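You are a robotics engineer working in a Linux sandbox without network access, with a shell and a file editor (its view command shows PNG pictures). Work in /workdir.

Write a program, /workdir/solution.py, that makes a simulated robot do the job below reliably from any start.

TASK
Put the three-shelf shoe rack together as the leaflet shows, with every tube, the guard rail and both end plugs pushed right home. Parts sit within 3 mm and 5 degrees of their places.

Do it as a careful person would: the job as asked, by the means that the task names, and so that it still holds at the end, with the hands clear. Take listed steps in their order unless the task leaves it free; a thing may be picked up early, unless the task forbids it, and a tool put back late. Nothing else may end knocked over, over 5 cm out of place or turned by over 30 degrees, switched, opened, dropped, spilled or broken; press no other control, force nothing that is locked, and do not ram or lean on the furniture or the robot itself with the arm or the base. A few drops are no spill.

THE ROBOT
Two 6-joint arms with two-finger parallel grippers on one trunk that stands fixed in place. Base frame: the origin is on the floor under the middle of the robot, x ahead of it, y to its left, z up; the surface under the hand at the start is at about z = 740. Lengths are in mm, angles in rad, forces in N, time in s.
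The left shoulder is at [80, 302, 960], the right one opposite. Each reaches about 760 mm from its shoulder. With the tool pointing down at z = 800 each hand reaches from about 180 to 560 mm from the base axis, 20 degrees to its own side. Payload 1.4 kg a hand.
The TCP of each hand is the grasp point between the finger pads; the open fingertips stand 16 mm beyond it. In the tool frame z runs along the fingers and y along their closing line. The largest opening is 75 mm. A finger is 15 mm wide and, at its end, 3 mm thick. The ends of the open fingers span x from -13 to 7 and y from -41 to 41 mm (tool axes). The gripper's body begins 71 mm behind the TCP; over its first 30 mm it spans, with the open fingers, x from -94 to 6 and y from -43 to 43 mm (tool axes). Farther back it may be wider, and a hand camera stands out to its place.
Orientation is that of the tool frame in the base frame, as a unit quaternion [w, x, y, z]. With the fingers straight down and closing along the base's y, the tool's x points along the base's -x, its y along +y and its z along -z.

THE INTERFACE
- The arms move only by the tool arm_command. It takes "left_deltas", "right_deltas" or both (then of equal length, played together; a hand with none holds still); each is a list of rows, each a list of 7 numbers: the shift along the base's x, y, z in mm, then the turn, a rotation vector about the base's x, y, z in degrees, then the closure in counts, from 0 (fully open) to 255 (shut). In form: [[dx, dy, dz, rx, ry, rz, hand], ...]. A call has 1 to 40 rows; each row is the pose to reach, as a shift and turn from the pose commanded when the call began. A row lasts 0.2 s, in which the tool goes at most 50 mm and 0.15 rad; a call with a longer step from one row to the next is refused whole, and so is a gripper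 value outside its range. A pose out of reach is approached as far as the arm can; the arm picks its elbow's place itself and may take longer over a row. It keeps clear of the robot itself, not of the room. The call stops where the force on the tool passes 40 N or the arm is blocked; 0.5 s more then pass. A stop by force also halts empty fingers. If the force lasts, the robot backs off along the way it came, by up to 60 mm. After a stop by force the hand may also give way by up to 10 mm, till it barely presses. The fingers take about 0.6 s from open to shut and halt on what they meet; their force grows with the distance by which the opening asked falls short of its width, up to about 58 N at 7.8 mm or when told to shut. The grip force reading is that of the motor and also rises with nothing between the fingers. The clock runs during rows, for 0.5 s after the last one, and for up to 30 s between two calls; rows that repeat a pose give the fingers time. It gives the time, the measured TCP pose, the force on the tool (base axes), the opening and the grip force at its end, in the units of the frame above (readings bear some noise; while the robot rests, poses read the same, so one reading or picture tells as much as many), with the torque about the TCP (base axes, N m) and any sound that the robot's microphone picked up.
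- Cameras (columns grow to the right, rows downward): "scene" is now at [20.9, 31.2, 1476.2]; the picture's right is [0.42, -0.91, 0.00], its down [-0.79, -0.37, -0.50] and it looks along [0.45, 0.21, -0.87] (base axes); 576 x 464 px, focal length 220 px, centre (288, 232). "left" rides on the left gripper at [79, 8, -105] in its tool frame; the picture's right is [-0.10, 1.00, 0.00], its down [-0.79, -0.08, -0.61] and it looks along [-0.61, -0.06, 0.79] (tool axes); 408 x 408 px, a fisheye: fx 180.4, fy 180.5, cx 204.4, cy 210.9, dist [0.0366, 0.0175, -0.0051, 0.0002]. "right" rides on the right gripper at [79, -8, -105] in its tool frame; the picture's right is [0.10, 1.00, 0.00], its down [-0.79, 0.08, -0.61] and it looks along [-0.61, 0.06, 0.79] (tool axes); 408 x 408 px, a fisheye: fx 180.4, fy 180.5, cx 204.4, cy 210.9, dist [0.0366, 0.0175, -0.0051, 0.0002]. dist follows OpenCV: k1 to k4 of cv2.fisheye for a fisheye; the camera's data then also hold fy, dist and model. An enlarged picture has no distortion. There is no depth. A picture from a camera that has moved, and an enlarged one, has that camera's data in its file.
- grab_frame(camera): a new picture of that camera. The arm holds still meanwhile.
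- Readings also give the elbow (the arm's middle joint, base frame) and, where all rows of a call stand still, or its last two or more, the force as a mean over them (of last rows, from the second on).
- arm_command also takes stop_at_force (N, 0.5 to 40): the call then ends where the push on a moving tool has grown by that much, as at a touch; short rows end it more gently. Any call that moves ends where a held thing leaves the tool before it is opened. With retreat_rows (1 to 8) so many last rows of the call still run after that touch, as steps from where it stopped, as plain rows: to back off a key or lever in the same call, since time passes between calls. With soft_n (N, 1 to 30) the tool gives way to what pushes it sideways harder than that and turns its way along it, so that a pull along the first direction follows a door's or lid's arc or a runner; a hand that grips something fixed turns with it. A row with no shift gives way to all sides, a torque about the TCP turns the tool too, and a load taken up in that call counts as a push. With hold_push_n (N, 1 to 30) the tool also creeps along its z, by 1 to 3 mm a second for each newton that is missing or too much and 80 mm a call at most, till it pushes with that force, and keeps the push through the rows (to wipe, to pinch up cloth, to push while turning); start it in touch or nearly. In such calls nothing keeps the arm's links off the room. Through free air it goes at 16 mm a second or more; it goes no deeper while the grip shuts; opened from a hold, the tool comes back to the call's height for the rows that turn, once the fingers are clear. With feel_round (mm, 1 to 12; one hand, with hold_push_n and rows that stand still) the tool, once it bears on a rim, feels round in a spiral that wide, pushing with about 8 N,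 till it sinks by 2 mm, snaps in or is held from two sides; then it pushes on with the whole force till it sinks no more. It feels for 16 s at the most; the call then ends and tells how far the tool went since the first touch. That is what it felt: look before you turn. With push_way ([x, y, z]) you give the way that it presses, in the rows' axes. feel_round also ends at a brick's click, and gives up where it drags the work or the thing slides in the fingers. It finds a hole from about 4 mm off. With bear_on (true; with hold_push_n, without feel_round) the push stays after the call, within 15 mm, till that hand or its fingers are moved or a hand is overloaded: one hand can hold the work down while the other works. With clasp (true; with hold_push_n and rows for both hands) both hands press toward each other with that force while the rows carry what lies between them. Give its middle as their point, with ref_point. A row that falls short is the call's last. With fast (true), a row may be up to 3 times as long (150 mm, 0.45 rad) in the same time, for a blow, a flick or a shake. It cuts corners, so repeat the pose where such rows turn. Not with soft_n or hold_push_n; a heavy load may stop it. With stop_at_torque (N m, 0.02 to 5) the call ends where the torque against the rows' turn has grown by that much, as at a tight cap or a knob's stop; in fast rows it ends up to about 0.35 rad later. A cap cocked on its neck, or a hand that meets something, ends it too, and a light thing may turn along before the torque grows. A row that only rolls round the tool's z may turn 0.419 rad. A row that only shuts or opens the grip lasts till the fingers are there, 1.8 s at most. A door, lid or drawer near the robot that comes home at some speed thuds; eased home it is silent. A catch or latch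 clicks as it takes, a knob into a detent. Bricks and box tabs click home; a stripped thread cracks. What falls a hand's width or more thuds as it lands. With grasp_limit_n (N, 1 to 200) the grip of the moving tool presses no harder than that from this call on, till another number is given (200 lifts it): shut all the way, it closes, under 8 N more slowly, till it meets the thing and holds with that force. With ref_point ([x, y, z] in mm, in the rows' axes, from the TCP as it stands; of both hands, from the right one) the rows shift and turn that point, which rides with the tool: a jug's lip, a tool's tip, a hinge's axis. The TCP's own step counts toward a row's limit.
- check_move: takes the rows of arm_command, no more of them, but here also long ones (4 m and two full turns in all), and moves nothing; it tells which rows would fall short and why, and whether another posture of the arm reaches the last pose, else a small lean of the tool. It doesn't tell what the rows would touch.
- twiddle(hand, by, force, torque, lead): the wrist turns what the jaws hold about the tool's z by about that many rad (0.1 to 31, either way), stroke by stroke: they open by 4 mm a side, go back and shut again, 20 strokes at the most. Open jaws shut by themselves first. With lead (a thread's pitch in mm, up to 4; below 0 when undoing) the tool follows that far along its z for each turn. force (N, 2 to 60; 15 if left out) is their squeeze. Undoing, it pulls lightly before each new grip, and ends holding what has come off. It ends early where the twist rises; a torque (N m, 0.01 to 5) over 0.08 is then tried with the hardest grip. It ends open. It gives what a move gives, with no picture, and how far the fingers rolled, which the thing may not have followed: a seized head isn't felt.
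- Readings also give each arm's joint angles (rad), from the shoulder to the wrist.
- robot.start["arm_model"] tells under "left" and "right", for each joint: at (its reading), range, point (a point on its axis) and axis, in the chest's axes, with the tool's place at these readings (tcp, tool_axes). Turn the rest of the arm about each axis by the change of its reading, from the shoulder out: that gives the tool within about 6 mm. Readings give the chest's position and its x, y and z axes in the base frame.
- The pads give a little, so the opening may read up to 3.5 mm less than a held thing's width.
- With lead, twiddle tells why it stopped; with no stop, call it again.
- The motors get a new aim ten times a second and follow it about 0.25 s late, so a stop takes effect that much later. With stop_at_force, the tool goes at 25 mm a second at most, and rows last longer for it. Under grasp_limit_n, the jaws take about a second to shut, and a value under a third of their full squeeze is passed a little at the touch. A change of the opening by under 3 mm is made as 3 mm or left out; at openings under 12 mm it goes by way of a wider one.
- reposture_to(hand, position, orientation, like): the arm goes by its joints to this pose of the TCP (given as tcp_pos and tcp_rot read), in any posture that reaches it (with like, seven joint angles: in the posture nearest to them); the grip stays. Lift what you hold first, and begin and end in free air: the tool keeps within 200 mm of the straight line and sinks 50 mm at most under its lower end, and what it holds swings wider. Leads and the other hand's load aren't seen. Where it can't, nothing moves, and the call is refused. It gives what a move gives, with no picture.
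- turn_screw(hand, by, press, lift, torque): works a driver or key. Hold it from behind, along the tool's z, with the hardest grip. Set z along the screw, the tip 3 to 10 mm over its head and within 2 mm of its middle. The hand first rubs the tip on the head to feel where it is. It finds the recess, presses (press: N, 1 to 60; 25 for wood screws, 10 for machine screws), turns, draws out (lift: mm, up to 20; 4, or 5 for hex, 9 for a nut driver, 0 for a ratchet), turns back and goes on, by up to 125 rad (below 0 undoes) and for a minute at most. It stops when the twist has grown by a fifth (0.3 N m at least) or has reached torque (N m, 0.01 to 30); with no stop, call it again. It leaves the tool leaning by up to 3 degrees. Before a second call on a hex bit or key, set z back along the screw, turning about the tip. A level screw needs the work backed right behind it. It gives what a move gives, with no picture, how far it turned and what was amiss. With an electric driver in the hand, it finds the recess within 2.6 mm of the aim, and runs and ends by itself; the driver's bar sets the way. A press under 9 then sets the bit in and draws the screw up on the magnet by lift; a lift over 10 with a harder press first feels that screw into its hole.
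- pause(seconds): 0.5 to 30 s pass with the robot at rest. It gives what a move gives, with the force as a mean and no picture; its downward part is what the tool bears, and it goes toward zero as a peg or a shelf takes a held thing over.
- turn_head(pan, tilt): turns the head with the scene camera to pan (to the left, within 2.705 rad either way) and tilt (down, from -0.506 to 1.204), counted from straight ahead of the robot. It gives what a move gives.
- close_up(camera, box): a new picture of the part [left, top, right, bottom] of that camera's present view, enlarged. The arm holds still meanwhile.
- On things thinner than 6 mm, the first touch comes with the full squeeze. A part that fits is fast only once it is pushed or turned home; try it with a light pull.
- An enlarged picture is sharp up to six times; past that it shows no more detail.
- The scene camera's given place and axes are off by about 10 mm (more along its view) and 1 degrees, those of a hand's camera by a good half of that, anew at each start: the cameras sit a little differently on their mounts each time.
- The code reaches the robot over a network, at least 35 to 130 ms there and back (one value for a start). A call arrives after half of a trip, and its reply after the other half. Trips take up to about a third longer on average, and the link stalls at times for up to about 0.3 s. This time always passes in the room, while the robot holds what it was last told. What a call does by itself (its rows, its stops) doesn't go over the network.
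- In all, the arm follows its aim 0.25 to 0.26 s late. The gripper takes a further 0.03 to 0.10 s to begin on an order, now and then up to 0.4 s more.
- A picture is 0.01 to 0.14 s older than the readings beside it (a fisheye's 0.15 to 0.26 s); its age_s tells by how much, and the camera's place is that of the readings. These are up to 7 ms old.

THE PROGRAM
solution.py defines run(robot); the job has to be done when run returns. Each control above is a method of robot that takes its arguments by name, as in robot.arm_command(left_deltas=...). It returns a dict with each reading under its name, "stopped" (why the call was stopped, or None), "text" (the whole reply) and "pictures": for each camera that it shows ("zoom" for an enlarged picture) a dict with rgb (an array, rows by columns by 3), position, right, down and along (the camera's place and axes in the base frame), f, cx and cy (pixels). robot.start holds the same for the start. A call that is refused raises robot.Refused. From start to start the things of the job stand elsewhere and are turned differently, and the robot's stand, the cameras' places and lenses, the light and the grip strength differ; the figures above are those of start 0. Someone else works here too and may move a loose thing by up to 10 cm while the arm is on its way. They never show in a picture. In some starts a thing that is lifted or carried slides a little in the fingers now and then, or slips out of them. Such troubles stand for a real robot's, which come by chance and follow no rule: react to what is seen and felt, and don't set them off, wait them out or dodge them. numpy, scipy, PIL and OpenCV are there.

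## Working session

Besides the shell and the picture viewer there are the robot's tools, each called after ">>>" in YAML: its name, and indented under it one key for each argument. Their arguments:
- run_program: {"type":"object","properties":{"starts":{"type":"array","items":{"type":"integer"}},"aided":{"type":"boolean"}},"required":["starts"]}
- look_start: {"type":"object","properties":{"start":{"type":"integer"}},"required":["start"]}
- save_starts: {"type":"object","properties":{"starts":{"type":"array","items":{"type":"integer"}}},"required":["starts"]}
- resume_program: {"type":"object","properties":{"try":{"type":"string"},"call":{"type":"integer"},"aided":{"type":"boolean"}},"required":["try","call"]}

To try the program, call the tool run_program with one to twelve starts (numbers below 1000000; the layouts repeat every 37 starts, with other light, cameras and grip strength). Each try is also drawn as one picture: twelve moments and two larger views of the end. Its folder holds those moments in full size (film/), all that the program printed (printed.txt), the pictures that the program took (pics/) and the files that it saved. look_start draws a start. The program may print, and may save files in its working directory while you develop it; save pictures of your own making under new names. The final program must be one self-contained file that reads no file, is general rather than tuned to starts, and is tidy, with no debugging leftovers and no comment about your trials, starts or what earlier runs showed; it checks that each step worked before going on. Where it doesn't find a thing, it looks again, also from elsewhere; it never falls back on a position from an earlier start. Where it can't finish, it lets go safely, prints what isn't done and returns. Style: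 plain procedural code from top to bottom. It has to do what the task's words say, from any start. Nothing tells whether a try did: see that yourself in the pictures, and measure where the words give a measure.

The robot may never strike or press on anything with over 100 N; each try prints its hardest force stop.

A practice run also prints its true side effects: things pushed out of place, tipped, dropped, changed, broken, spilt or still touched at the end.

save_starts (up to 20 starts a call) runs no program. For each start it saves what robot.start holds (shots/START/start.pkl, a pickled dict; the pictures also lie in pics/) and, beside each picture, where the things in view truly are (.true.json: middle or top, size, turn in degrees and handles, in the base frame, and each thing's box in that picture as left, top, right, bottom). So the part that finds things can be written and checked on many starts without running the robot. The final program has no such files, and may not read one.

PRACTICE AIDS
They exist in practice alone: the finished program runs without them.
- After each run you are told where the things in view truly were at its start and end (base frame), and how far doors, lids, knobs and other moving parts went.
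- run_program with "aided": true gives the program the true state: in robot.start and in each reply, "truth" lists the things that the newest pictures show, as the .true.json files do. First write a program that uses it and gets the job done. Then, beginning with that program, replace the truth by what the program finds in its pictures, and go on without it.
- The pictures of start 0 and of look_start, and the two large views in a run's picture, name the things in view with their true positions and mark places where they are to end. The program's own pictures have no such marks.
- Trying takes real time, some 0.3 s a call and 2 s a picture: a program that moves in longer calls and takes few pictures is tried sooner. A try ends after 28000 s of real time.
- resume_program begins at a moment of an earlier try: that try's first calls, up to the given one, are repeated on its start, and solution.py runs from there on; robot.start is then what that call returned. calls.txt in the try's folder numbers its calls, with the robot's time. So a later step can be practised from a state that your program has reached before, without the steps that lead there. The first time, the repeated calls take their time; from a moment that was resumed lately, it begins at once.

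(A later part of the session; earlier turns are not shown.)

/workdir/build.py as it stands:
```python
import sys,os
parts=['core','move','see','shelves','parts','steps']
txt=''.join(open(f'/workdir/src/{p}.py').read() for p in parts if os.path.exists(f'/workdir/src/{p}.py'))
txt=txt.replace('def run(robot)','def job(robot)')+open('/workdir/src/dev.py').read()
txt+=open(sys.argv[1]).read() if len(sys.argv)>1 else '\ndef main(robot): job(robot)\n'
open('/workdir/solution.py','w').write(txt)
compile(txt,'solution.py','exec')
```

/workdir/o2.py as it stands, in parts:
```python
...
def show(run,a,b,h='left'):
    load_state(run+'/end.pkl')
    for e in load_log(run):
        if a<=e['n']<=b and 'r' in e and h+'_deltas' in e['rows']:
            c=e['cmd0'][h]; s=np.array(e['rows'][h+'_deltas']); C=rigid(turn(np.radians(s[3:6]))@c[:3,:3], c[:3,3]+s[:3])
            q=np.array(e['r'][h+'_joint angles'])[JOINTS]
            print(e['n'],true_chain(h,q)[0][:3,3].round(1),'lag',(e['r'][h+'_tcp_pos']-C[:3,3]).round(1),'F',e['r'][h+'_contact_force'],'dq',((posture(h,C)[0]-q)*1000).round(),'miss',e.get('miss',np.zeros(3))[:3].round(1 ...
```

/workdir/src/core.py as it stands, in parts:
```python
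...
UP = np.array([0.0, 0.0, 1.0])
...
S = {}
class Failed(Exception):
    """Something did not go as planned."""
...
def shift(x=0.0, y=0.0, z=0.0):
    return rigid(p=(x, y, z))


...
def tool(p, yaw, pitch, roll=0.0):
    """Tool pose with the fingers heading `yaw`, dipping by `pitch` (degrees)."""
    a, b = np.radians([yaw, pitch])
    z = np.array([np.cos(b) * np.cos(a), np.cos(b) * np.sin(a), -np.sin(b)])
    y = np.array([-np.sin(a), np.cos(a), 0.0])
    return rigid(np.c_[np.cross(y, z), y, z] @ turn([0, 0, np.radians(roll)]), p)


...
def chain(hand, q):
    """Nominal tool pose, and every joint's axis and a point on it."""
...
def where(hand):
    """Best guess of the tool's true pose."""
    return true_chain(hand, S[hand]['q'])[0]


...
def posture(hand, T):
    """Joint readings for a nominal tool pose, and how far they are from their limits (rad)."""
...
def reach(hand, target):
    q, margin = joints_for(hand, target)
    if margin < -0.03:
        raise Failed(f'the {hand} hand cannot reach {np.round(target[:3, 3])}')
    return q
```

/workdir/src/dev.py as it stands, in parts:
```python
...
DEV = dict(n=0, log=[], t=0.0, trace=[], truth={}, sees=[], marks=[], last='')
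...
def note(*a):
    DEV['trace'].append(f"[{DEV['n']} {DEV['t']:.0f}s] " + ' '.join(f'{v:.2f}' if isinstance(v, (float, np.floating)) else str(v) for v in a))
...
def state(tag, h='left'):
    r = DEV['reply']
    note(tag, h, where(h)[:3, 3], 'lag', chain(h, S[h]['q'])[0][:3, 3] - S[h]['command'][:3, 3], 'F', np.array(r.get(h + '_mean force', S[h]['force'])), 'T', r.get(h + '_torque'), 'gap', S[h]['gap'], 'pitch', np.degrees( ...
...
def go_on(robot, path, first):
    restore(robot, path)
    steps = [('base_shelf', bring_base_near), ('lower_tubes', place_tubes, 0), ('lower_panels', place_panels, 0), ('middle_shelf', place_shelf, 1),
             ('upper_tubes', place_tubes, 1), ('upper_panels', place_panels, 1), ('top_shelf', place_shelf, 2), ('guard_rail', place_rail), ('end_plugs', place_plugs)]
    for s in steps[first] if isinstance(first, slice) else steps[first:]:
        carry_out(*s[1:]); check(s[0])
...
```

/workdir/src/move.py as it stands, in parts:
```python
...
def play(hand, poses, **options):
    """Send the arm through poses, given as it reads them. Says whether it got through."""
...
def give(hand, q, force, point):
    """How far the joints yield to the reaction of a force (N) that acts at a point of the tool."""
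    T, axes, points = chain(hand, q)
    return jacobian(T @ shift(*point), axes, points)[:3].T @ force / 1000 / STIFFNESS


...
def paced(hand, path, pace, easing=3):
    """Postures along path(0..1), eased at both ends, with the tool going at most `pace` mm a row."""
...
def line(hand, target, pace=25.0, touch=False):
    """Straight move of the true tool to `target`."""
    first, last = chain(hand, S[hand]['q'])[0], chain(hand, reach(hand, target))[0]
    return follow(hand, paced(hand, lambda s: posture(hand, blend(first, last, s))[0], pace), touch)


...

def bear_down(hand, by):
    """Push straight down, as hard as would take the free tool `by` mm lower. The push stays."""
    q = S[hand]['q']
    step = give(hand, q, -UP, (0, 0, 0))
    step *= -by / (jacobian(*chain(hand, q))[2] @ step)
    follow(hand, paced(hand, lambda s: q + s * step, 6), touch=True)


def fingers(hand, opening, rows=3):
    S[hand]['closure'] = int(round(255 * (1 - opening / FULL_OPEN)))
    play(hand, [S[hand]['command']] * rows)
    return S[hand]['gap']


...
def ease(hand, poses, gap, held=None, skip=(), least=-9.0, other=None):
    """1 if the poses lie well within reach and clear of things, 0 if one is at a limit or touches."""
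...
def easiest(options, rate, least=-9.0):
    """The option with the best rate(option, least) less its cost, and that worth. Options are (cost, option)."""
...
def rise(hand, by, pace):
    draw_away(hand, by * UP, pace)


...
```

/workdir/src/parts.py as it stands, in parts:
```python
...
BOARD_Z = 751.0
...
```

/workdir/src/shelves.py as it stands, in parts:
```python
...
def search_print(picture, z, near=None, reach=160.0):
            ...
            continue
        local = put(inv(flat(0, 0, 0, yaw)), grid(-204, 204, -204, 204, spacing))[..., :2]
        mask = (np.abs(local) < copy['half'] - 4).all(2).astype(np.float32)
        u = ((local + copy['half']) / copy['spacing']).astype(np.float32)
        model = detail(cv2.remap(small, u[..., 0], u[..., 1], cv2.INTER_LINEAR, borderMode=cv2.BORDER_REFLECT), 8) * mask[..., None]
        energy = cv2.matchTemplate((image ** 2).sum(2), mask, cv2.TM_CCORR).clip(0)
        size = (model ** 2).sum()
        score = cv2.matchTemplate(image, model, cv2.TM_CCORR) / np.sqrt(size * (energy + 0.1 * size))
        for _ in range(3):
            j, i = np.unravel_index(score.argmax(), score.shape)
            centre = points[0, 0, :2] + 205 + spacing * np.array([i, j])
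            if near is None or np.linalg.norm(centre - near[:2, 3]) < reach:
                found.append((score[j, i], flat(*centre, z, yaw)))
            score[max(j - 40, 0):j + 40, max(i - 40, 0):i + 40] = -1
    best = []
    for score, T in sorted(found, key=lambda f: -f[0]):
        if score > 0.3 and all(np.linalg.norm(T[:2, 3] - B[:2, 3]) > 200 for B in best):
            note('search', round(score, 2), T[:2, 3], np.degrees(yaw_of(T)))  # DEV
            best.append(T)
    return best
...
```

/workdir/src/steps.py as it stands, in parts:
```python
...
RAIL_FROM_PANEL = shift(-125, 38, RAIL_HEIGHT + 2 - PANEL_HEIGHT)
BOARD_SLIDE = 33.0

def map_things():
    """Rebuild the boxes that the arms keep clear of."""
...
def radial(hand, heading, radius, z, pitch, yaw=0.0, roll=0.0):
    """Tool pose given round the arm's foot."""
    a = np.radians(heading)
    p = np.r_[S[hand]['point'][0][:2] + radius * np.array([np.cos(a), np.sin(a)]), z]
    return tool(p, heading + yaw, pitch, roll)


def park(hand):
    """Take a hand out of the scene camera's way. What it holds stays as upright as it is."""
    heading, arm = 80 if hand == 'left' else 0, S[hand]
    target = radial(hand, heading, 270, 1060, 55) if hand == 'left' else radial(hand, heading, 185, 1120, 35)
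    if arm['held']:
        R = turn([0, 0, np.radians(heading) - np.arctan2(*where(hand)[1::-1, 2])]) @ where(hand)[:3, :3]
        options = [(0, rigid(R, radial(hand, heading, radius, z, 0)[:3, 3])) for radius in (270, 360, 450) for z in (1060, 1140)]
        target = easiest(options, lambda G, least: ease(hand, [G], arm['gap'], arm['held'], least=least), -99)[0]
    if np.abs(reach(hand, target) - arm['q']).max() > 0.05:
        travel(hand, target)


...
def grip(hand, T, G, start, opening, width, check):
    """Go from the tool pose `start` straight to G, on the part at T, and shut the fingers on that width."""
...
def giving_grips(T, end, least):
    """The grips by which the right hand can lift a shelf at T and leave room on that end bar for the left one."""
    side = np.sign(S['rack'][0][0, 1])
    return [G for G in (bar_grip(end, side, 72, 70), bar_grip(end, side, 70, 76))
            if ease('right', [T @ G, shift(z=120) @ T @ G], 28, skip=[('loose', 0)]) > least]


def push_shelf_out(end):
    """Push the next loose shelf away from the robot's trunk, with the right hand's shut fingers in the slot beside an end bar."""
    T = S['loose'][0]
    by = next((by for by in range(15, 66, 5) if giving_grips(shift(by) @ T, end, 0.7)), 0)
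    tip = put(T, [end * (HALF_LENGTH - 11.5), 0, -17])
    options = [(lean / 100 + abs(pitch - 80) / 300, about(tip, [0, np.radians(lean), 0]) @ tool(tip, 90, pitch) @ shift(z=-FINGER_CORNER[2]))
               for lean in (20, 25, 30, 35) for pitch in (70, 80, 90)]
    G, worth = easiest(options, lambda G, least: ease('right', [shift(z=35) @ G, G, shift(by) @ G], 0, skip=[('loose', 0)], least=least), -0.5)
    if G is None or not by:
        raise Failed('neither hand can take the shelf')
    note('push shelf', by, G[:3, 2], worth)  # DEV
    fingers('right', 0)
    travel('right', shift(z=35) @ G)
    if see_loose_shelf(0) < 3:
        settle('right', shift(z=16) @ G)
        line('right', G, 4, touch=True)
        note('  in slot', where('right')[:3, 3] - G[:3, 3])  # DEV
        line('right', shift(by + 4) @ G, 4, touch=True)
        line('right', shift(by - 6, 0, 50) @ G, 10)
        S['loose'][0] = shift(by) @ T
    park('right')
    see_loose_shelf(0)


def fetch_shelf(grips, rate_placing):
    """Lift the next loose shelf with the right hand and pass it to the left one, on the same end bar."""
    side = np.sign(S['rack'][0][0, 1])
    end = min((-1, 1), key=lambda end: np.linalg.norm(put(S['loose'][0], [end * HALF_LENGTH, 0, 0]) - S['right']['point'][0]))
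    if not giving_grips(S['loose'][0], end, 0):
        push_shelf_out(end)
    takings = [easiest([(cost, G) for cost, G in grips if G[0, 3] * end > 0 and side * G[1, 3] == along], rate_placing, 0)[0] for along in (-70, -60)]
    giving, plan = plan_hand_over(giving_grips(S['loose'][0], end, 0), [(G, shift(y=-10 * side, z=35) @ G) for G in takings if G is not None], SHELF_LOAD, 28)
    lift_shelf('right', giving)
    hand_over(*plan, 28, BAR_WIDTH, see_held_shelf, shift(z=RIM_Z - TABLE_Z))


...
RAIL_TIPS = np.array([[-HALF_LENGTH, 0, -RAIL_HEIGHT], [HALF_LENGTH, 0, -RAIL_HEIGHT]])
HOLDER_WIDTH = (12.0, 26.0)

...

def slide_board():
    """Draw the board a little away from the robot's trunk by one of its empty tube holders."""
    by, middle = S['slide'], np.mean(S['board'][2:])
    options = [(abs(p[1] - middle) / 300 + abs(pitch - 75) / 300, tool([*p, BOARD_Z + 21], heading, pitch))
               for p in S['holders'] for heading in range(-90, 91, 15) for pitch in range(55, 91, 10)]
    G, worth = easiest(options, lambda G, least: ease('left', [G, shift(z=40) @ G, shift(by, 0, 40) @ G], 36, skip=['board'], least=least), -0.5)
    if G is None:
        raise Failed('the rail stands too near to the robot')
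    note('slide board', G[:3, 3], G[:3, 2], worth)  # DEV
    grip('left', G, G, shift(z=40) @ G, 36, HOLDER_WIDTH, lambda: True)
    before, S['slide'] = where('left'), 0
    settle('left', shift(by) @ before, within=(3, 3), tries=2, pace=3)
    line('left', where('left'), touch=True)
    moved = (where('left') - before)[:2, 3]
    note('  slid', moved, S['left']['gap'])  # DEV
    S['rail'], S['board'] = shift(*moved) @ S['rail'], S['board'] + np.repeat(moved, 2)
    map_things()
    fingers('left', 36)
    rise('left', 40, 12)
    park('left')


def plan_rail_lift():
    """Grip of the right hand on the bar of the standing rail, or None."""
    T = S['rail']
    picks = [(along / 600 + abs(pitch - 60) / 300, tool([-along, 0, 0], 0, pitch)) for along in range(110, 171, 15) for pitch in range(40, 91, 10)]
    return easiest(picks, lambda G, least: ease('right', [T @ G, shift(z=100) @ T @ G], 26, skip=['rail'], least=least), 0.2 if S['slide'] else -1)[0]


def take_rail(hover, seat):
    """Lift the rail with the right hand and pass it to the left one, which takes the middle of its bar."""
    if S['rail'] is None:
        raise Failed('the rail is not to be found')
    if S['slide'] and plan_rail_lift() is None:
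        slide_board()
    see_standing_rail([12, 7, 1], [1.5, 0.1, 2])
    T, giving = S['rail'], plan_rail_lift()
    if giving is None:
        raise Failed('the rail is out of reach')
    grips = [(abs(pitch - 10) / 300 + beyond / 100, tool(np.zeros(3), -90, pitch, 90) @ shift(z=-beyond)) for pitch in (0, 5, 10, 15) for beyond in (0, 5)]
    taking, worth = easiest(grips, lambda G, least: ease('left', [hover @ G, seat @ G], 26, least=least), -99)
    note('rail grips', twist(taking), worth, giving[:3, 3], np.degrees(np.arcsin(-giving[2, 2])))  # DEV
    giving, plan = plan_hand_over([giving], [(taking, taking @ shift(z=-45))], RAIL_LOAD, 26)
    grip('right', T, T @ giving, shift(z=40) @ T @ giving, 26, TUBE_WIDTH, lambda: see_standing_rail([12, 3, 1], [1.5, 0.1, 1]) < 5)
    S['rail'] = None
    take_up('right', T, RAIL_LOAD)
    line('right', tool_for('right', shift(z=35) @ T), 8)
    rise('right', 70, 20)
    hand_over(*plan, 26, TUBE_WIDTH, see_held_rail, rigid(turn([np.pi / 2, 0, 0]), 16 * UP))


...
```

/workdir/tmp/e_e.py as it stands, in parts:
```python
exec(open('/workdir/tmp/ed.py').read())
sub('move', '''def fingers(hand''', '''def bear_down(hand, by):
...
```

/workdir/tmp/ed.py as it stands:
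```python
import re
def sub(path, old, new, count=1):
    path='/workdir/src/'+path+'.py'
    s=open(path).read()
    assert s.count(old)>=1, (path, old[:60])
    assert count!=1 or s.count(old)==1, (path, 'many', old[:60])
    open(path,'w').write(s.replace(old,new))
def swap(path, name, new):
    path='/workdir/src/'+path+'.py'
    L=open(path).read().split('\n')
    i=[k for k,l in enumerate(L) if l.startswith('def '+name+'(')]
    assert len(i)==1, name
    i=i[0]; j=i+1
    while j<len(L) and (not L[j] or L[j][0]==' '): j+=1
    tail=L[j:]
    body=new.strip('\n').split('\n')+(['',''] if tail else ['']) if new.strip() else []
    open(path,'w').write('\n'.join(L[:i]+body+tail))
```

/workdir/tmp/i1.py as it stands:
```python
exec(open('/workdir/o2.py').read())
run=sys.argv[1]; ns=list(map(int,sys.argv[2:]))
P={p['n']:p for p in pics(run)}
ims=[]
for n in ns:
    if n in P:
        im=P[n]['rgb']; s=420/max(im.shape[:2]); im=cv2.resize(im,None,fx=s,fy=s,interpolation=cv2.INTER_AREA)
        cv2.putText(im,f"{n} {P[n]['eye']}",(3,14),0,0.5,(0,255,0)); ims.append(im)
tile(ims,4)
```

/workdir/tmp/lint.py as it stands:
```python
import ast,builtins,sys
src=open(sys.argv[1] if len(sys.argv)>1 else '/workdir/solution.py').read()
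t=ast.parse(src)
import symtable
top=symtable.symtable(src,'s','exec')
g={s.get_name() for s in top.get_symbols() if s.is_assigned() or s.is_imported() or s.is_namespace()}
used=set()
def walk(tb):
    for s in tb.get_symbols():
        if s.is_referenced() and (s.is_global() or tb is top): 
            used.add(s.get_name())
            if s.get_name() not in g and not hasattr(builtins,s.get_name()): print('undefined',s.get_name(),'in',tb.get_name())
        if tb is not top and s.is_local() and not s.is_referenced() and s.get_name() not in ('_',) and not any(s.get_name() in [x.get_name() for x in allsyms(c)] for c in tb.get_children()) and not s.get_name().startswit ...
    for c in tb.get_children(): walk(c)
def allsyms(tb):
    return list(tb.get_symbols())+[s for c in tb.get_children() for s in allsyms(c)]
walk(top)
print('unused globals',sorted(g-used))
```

```bash
cd /workdir && cat > tmp/e1.py <<'EOF'
exec(open('/workdir/tmp/ed.py').read())
sub('steps', "target = radial(hand, heading, 270, 1060, 55) if hand == 'left' else radial(hand, heading, 185, 1120, 35)",
    "target = radial(hand, 100, 450, 1030, 45) if hand == 'left' else radial(hand, heading, 185, 1120, 35)")
sub('move', '''def bear_down(hand, by):''', '''def haul(hand, way, length):
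    """Drag what the hand grips along `way`, pulling harder, and a little upward, till it follows. Says how far it came."""
    start, force, done = where(hand), 3.0, 0.0

    def lead_to(last):
        first = posture(hand, S[hand]['command'])[0]
        path = paced(hand, lambda s: first + s * (last - first), 8.0)
        play(hand, [chain(hand, p)[0] for p in path + path[-1:] * 2])

    while done < length - 3 and force < 20:
        q = reach(hand, shift(*min(done + 8, length) * way) @ start)
        lead_to(q + give(hand, q, force * way + 2 * UP, (0, 0, 0)))
        before, done = done, (where(hand) - start)[:3, 3] @ way
        force += 1.5 * (done < before + 3)
        state(f'  haul {force} {done:.1f}', hand)  # DEV
    lead_to(S[hand]['q'])
    state(f'  eased', hand)  # DEV
    return (where(hand) - start)[:3, 3] @ way


def bear_down(hand, by):''')
swap('steps', 'slide_board', '''
def slide_board():
    """Draw the board a little away from the robot's trunk by one of its empty tube holders."""
    by, middle = S['slide'], np.mean(S['board'][2:])
    options = [(abs(p[1] - middle) / 300 + abs(pitch - 75) / 300, tool([*p, BOARD_Z + 21], heading, pitch))
               for p in S['holders'] for heading in range(-90, 91, 15) for pitch in range(55, 91, 10)]
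    G, worth = easiest(options, lambda G, least: ease('left', [G, shift(z=40) @ G, shift(by, 0, 40) @ G], 36, skip=['board'], least=least), -0.5)
    if G is None:
        raise Failed('the rail stands too near to the robot')
    note('slide board', G[:3, 3], G[:3, 2], worth)  # DEV
    grip('left', G, G, shift(z=40) @ G, 36, HOLDER_WIDTH, lambda: True)
    moved = haul('left', np.array([1.0, 0, 0]), by)
    note('  slid', moved, S['left']['gap'])  # DEV
    S.update(slide=by - moved, rail=shift(moved) @ S['rail'], board=S['board'] + [moved, moved, 0, 0], holders=np.add(S['holders'], [moved, 0]))
    map_things()
    fingers('left', 36)
    state('  opened')  # DEV
    rise('left', 40, 12)
    park('left')
''')
sub('steps', "0.2 if S['slide'] else -1)[0]", "0.2 if S['slide'] > 8 else -1)[0]")
sub('steps', "    if S['slide'] and plan_rail_lift() is None:", "    if S['slide'] > 8 and plan_rail_lift() is None:")
sub('steps', "HOLDER_WIDTH = (12.0, 26.0)", "HOLDER_WIDTH = (16.0, 24.0)")
sub('steps', "BOARD_SLIDE = 33.0", "BOARD_SLIDE = 35.0")
sub('steps', '''    by = next((by for by in range(15, 66, 5) if giving_grips(shift(by) @ T, end, 0.7)), 0)''',
 '''    by = next((by for by in range(10, 66, 5) if giving_grips(shift(by) @ T, end, 0.7)), 0)''')
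sub('steps', '''        line('right', shift(by + 4) @ G, 4, touch=True)
        line('right', shift(by - 6, 0, 50) @ G, 10)''', '''        line('right', shift(by + 12) @ G, 4, touch=True)
        line('right', shift(by, 0, 50) @ G, 10)''')
sub('steps', "[shift(z=35) @ G, G, shift(by) @ G], 0, skip=[('loose', 0)]", "[shift(z=35) @ G, G, shift(by + 12) @ G], 0, skip=[('loose', 0)]")
sub('steps', '''    if not giving_grips(S['loose'][0], end, 0):
        push_shelf_out(end)
''', '''    for _ in range(3):
        if not giving_grips(S['loose'][0], end, 0):
            push_shelf_out(end)
''')
EOF
python3 tmp/e1.py && cat > tmp/x3.py <<'EOF'
def main(robot):
    go_on(robot, '/workdir/runs/054_start35/top_shelf.pkl', slice(7, 9))
EOF
python3 build.py tmp/x3.py && python3 tmp/lint.py | grep -v "unused local"; tail -3 runs/054_start35/calls.txt; sed -n 480,488p runs/054_start35/calls.txt | cut -c1-150
```

```text
unused globals ['_copy', 'job', 'knobs', 'run', 'tr', 'trt']
537 934.2 s close_up
538 934.7 s close_up
539 934.8 s close_up
480 880.1 s close_up
481 882.3 s arm_command
482 884.7 s arm_command
483 890.3 s arm_command
484 890.4 s close_up
485 890.9 s close_up
486 892.8 s arm_command
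487 899.6 s arm_command
488 901.8 s arm_command
```

>>> resume_program:
  try: "054_start35"
  call: 484

```text
start 35: the program ran to its end; ended at 1121 s after 126 calls; force stops 0; side effects: tee basket was pushed out of place; picture: runs/055_start35/film.png
truly, at the start (base frame, mm): printed rack shelf middle [502.0, 361.0, 759.0], turned -88.0 degrees; printed rack shelf middle [395.0, 769.0, 759.0], turned 2.0 degrees; printed rack shelf middle [400.0, -70.0, 759.0], turned 0.0 degrees; upright rack tube middle [259.0, 294.0, 833.0], turned -90.0 degrees; upright rack tube middle [259.0, 243.0, 833.0], turned -90.0 degrees; upright rack tube middle [259.0, 191.0, 833.0], turned -90.0 degrees; upright rack tube middle [259.0, 138.0, 833.0], turned -90.0 degrees; upright rack tube middle [315.0, 294.0, 833.0], turned -90.0 degrees; upright rack tube middle [315.0, 242.0, 833.0], turned -90.0 degrees; upright rack tube middle [315.0, 191.0, 833.0], turned -90.0 degrees; upright rack tube middle [315.0, 138.0, 833.0], turned -90.0 degrees; stiff rack panel middle [209.0, 465.0, 812.0], turned -90.0 degrees; stiff rack panel middle [246.0, 466.0, 812.0], turned -90.0 degrees; stiff rack panel middle [283.0, 465.0, 812.0], turned -90.0 degrees; stiff rack panel middle [320.0, 465.0, 812.0], turned -90.0 degrees; rack end plug middle [209.0, 260.0, 766.0], turned -90.0 degrees
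truly, at the end (base frame, mm): printed rack shelf middle [542.0, 301.0, 759.0], turned -81.0 degrees; printed rack shelf middle [543.0, 301.0, 926.0], turned -81.0 degrees; printed rack shelf middle [543.0, 301.0, 1093.0], turned -81.0 degrees; upright rack tube middle [462.0, 75.0, 842.0], turned -82.0 degrees; upright rack tube middle [624.0, 527.0, 842.0], turned -41.0 degrees; upright rack tube middle [688.0, 109.0, 1009.0], turned -54.0 degrees; upright rack tube middle [462.0, 75.0, 1009.0], turned -74.0 degrees; upright rack tube middle [687.0, 109.0, 842.0], turned -112.0 degrees; upright rack tube middle [398.0, 493.0, 842.0], turned -31.0 degrees; upright rack tube middle [624.0, 527.0, 1009.0], turned -34.0 degrees; upright rack tube middle [399.0, 493.0, 1009.0], turned -26.0 degrees; stiff rack panel middle [511.0, 510.0, 839.0], turned -171.0 degrees; stiff rack panel middle [512.0, 510.0, 1006.0], turned -171.0 degrees; stiff rack panel middle [575.0, 92.0, 1006.0], turned -171.0 degrees; stiff rack panel middle [575.0, 92.0, 839.0], turned -171.0 degrees; rack end plug middle [278.0, 254.0, 766.0], turned -83.0 degrees
 '/workdir/runs/054_start35/top_shelf.pkl', slice(7, 9))
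    ~~~~~^^^^^^^^^^^^^^^^^^^^^^^^^^^^^^^^^^^^^^^^^^^^^^^^^^^^^^^^^^^^^^^
  File "solution.py", line 2767, in go_on
    carry_out(*s[1:]); check(s[0])
    ~~~~~~~~~^^^^^^^^
  File "solution.py", line 2655, in carry_out
    raise last
  File "solution.py", line 2651, in carry_out
    return step(*arguments)
  File "solution.py", line 2450, in place_rail
    take_rail(hover, seat)
    ~~~~~~~~~^^^^^^^^^^^^^
  File "solution.py", line 2418, in take_rail
    raise Failed('the rail is out of reach')
<run_path>.Failed: the rail is out of reach
```

```bash
cd /workdir && head -70 runs/055_start35/trace.txt | cut -c1-260
```

```text
[485 0s] see_shelf 89 [ 496.34  296.96 1112.     -0.      0.    -90.55]
[485 0s] slide board [255.01 291.76 772.  ] [ 0.21 -0.37 -0.91] 0.55
[495 912s]   haul 3.0 10.7 left [263.9  292.59 772.21] lag [-27.76  -0.2   -8.53] F [-4.03 -0.59 -2.89] T [0.01, 0.19, 0.06] gap 19.10 pitch 64.86
[496 914s]   haul 3.0 16.5 left [269.7  292.29 771.82] lag [-32.7   -0.71  -9.12] F [-6.63  0.13  1.39] T [0.12, -0.15, 0.05] gap 19.10 pitch 65.14
[497 915s]   haul 4.5 18.6 left [271.83 292.17 771.54] lag [-36.44  -0.73  -9.53] F [-8.78  0.26  4.16] T [0.16, -0.41, -0.01] gap 19.10 pitch 65.44
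[498 917s]   haul 4.5 32.6 left [285.84 292.76 772.7 ] lag [-37.54  -1.3  -13.08] F [-2.15  0.2  -3.18] T [-0.03, 0.29, -0.04] gap 19.00 pitch 64.49
[499 920s]   eased left [284.76 292.5  771.86] lag [-1.07  0.47 -0.84] F [0.45 0.53 1.82] T [-0.06, 0.19, -0.07] gap 19.00 pitch 64.70
[499 920s]   slid 31.52 19.00
[500 921s]   opened left [286.3  292.62 772.03] lag [ 0.47  0.57 -0.67] F [0.27 0.34 0.77] T [0.04, 0.01, 0.0] gap 36.00 pitch 64.54
[505 933s] rail stands scene sides 1.6 s25 NO|scene sides 1.5 s60 NO|scene sides 2.1 s8|scene sides 1.8 s26 NO turn [0.01 0.   3.38] moved [ 1.17  0.31 -0.03] sd [11.9  1.1  1. ]
[505 933s] MISHAP the rail is not to be seen
[506 933s] see_shelf 88 [ 498.78  297.29 1112.     -0.      0.    -89.96]
[510 933s] bar 1.88 [195.63 339.23 828.5   -0.     0.     1.64]
[511 933s] see_shelf 88 [ 498.79  297.27 1112.     -0.      0.    -89.97]
[513 933s] rail stands scene sides 1.8 s4|scene sides 1.6 s22 NO|scene sides 1.8 s2|scene sides 1.8 s20 NO turn [-0.   -0.   -0.06] moved [ 0.04 -0.83 -0.08] sd [11.9  0.3  1. ]
[513 933s] MISHAP the rail is not to be seen
[514 933s] see_shelf 89 [ 498.79  297.27 1112.     -0.      0.    -89.97]
[518 933s] bar 1.88 [195.62 339.23 828.5   -0.     0.     1.64]
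[519 933s] see_shelf 88 [ 498.79  297.27 1112.     -0.      0.    -89.97]
[521 933s] rail stands scene sides 1.8 s4|scene sides 1.5 s23 NO|scene sides 1.8 s2|scene sides 1.8 s21 NO turn [-0.   -0.   -0.07] moved [ 0.06 -0.89 -0.08] sd [12.   0.3  1. ]
[521 933s] MISHAP the rail is not to be seen
[522 933s] see_shelf 90 [ 498.79  297.27 1112.     -0.      0.    -89.97]
[526 933s] bar 1.88 [195.62 339.23 828.5   -0.     0.     1.64]
[527 933s] see_shelf 89 [ 498.79  297.27 1112.     -0.      0.    -89.97]
[529 933s] rail stands scene sides 1.8 s4|scene sides 1.6 s16|scene sides 1.9 s1|scene sides 1.3 s1 turn [ 2.86 -0.01 -0.06] moved [ 0.22 -3.27 -0.03] sd [0.3 0.3 0.9]
[529 933s] rail grips [0.   0.   0.   1.75 0.   0.  ] 1.00 [-110.    0.    0.] 60.00
[529 933s] meeting [-110.    0.    0.] [0. 0. 0.] [ 340.    0. 1020.] 87.00 0.94
[533 947s] rail stands scene sides 1.6 s4|scene sides 1.7 s2|scene sides 2.0 s2|scene sides 1.6 s2 turn [ 1.05  0.01 -0.1 ] moved [ 0.2  -0.03 -0.57] sd [0.3 0.3 0.9]
[537 955s]   missed by right [ 1.08  6.58 -3.7 ] [ 0.99 -0.66  0.16]
[538 957s]   missed by right [ -4.19  -9.05 -17.  ] [-3.3   1.51 -0.26]
[539 965s]   missed by right [-13.67   8.41  13.75] [2.23 2.58 2.43]
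[542 966s] held rail scene sides 0.7 s41 NO|scene sides 0.7 s- NO|scene sides 0.5 s- NO|scene sides 0.4 s- NO turn [0. 0. 0.] moved [0. 0. 0.] sd [3.2 4.1 3.6] moved [0. 0. 0.] sd [3.2 9.  8.8]
[542 966s]   tight route [0, 0, 4] 161 907 2128 [178.36  16.6 ]
[548 988s] taking [0.38 0.89 0.  ]
[555 1008s] held rail scene sides 0.7 s77 NO|scene sides 0.6 s- NO|scene sides 0.5 s- NO|scene sides 0.4 s- NO turn [0. 0. 0.] moved [0. 0. 0.] sd [3.2 4.1 3.6] moved [0. 0. 0.] sd [3.2 9.  8.8]
[562 1030s] taking [-0.48 -0.82  0.86]
[569 1047s] held rail scene sides 0.7 s44 NO|scene sides 0.8 s16|scene end 1.0 s10|scene sides 0.5 s- NO|scene sides 0.4 s- NO turn [-2.73 -0.24 -3.41] moved [-0.46  2.64  0.91] sd [1.1 3.7 2.9] moved [24.69  1.5   2.06] sd [1.1 2.3 3.5]
[576 1070s] taking [-1.15 -1.23  0.97]
[581 1088s] MISHAP the left hand does not get hold of the part
[582 1095s]   missed by right [ 24.47 -22.65   8.01] [-3.22 -4.49 -4.74]
[583 1097s]   missed by right [14.06 -1.27 -7.19] [-0.74 -1.22 -2.43]
[584 1099s]   missed by right [10.33 -1.98 -2.66] [-0.61 -1.   -2.06]
[585 1101s]   missed by right [3.1 1.1 4.1] [ 0.36  0.08 -1.05]
[586 1102s]   missed by right [1.92 3.53 3.59] [ 0.72 -0.27 -0.61]
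[587 1103s]   ! arm_command None ["right hand out of reach, approached as far as the arm can: row 2 (row 2: the arm would meet the robot's body; short by 4.0 mm and 0.0 rad)"]
[589 1107s]   missed by right [-30.56  19.1    2.84] [4.48 3.14 7.85]
[591 1110s]   missed by right [-7.64 -1.6  -1.69] [-0.17  0.25  1.07]
[593 1117s] see_shelf 0 [ 498.79  297.27 1112.      0.      0.    -89.97]
[594 1117s] search 0.89 [537. 303.] -80.00
[595 1117s] see_shelf 91 [ 536.48  301.08 1111.99   -0.     -0.    -81.08]
[599 1117s] bar 1.98 [183.1  339.23 828.5    0.    -0.     1.54]
[600 1117s] see_shelf 84 [ 536.49  301.1  1111.99   -0.      0.    -81.09]
[602 1117s] rail stands scene sides 1.9 s4|scene sides 1.0 s10|scene sides 1.5 s5|scene sides 1.0 s5 turn [-3.18  0.02 -0.13] moved [ -0.14 -15.74  -0.46] sd [0.5 0.3 1. ]
[602 1117s] MISHAP the rail is out of reach
[603 1117s] see_shelf 86 [ 536.5   301.1  1111.99   -0.      0.    -81.09]
[607 1117s] bar 1.99 [183.11 339.23 828.5    0.    -0.     1.54]
[608 1117s] see_shelf 86 [ 536.5   301.1  1111.99   -0.      0.    -81.09]
[610 1117s] rail stands scene sides 1.8 s4|scene sides 1.0 s15|scene sides 1.7 s5|scene sides 1.0 s4 turn [-2.55  0.03 -0.16] moved [ -0.2  -15.68  -0.44] sd [0.7 0.3 1. ]
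[610 1117s] MISHAP the rail is out of reach
[610 1117s] Traceback (most recent call last):
  File "solution.py", line 2731, in run
    try: main(robot)
         ~~~~^^^^^^^
  File "solution.py", line 2770, in main
    go_on(robot, '/workdir/runs/054_start35/top_shelf.pkl', slice(7, 9))
    ~~~~~^^^^^^^^^^^^^^^^^^^^^^^^^^^^^^^^^^^^^^^^^^^^^^^^^^^^^^^^^^^^^^^
  File "solution.py", line 2767, in go_on
    carry_out(*s[1:]); check(s[0])
    ~~~~~~~~~^^^^^^^^
  File "solution.py", line 2655, in carry_out
```

View /workdir/runs/055_start35/film.png

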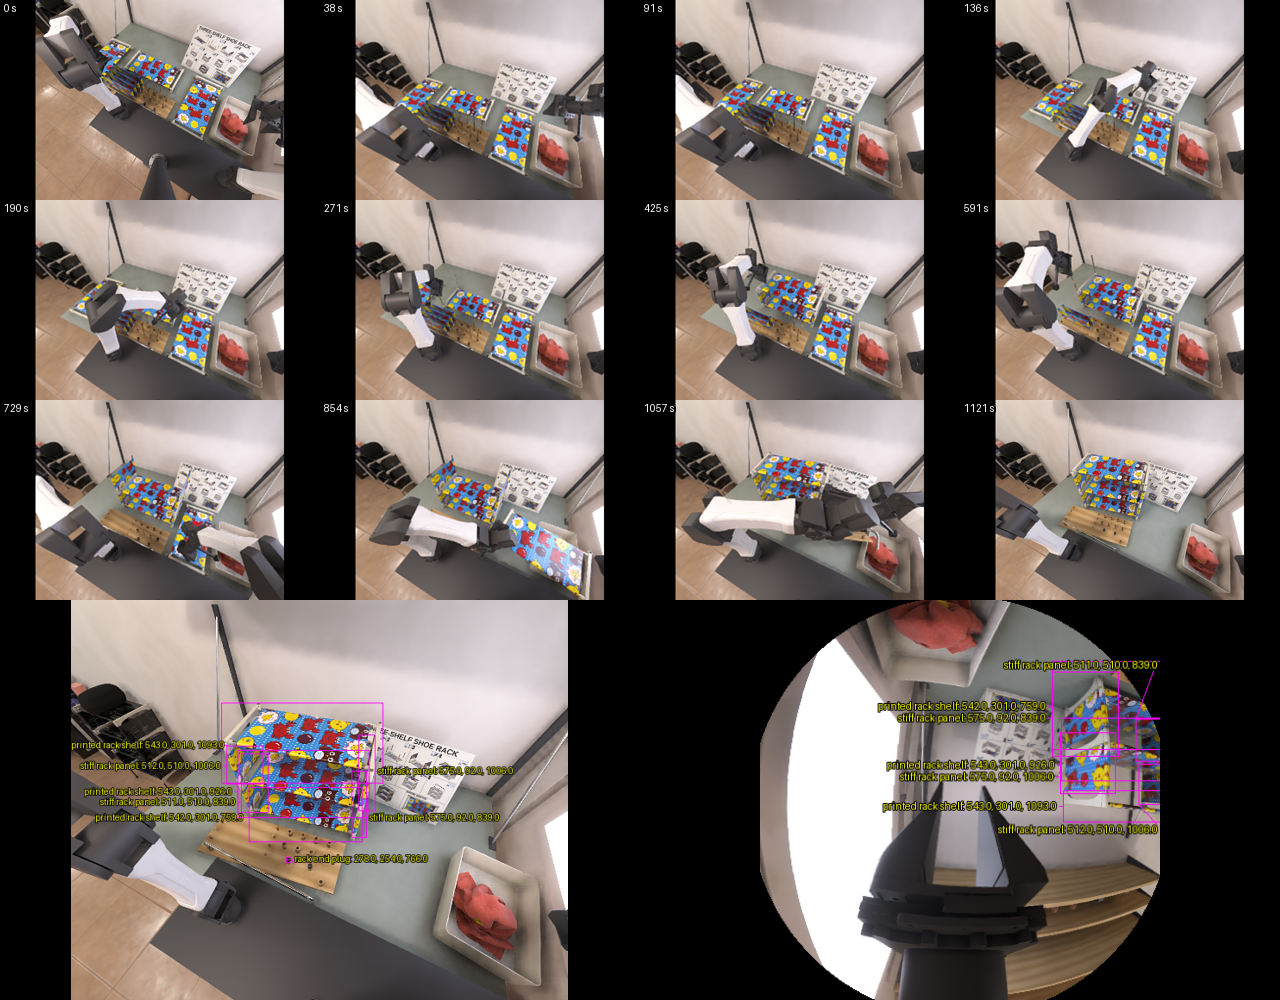

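```bash
cd /workdir && python3 tmp/i1.py 055_start35 504 505 532 533 540 541 542 553 && python3 - <<'EOF'
exec(open('/workdir/o2.py').read())
show('055_start35',530,540,'right')
EOF
ls runs/055_start35/film
```

```text
530 [ 243.  -298.7 1121.7] lag [-0.1 -0.8 -0.6] F [-0.4, 1.0, -0.1] dq [11.  1. -1. -2.  5.  0.] miss [0. 0. 0.] gap 25.1 q [ 0.02 -0.87  1.95  1.05  1.57  0.02]
531 [203.9 225.5 868.6] lag [ 1.8 -1.5  3. ] F [0.1, 0.1, -0.1] dq [  5.  14. -15.   7.   6.   6.] miss [ 1.2 -0.9 -0.2] gap 25.1 q [ 1.26  0.86  1.06  0.67  1.32 -0.3 ]
534 [201.5 226.6 869.2] lag [0.6 0.3 3.5] F [0.5, -0.2, 1.0] dq [ 2.  9. -3.  1.  5.  4.] miss [-0.   0.1  0.3] gap 25.1 q [ 1.27  0.86  1.06  0.67  1.32 -0.29]
535 [201.1 227.1 828.5] lag [0.5 1.  4.8] F [0.0, -0.5, -0.2] dq [ 1.  6.  5. -4.  1. -5.] miss [-0.2  0.3 -0.2] gap 25.1 q [ 1.27  0.9   1.14  0.55  1.33 -0.29]
536 [201.  226.6 828.3] lag [-0.   0.9  4.8] F [-0.6, -1.6, 0.9] dq [ 1.  6.  5. -6.  1. -5.] miss [0. 0. 0.] gap 8.8 q [ 1.27  0.9   1.14  0.55  1.33 -0.29]
537 [201.4 233.4 859.8] lag [ -0.3   2.3 -13.5] F [0.5, 4.1, -2.2] dq [ -4. -27.   0.  19.  -6.  -2.] miss [ 1.1  6.6 -3.7] gap 8.8 q [ 1.28  0.89  1.06  0.63  1.33 -0.3 ]
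538 [197.1 223.9 913.8] lag [ -5.7 -11.8 -18.4] F [-1.8, -3.5, -4.9] dq [ -3. -15. -20. -37.   2. -13.] miss [ -4.2  -9.  -17. ] gap 8.8 q [ 1.28  0.9   0.8   0.94  1.33 -0.29]
539 [ 318.8 -100.2 1034.1] lag [-13.6   7.4  10.6] F [-0.8, 2.4, -0.5] dq [-13. -11.  55. -80.  51.   7.] miss [-13.7   8.4  13.7] gap 8.8 q [ 0.52  0.05  1.57  1.19  1.04 -0.95]
00_0s.png
01_38s.png
02_91s.png
03_136s.png
04_190s.png
05_271s.png
06_425s.png
07_591s.png
08_729s.png
09_854s.png
10_1057s.png
11_1121s.png
```

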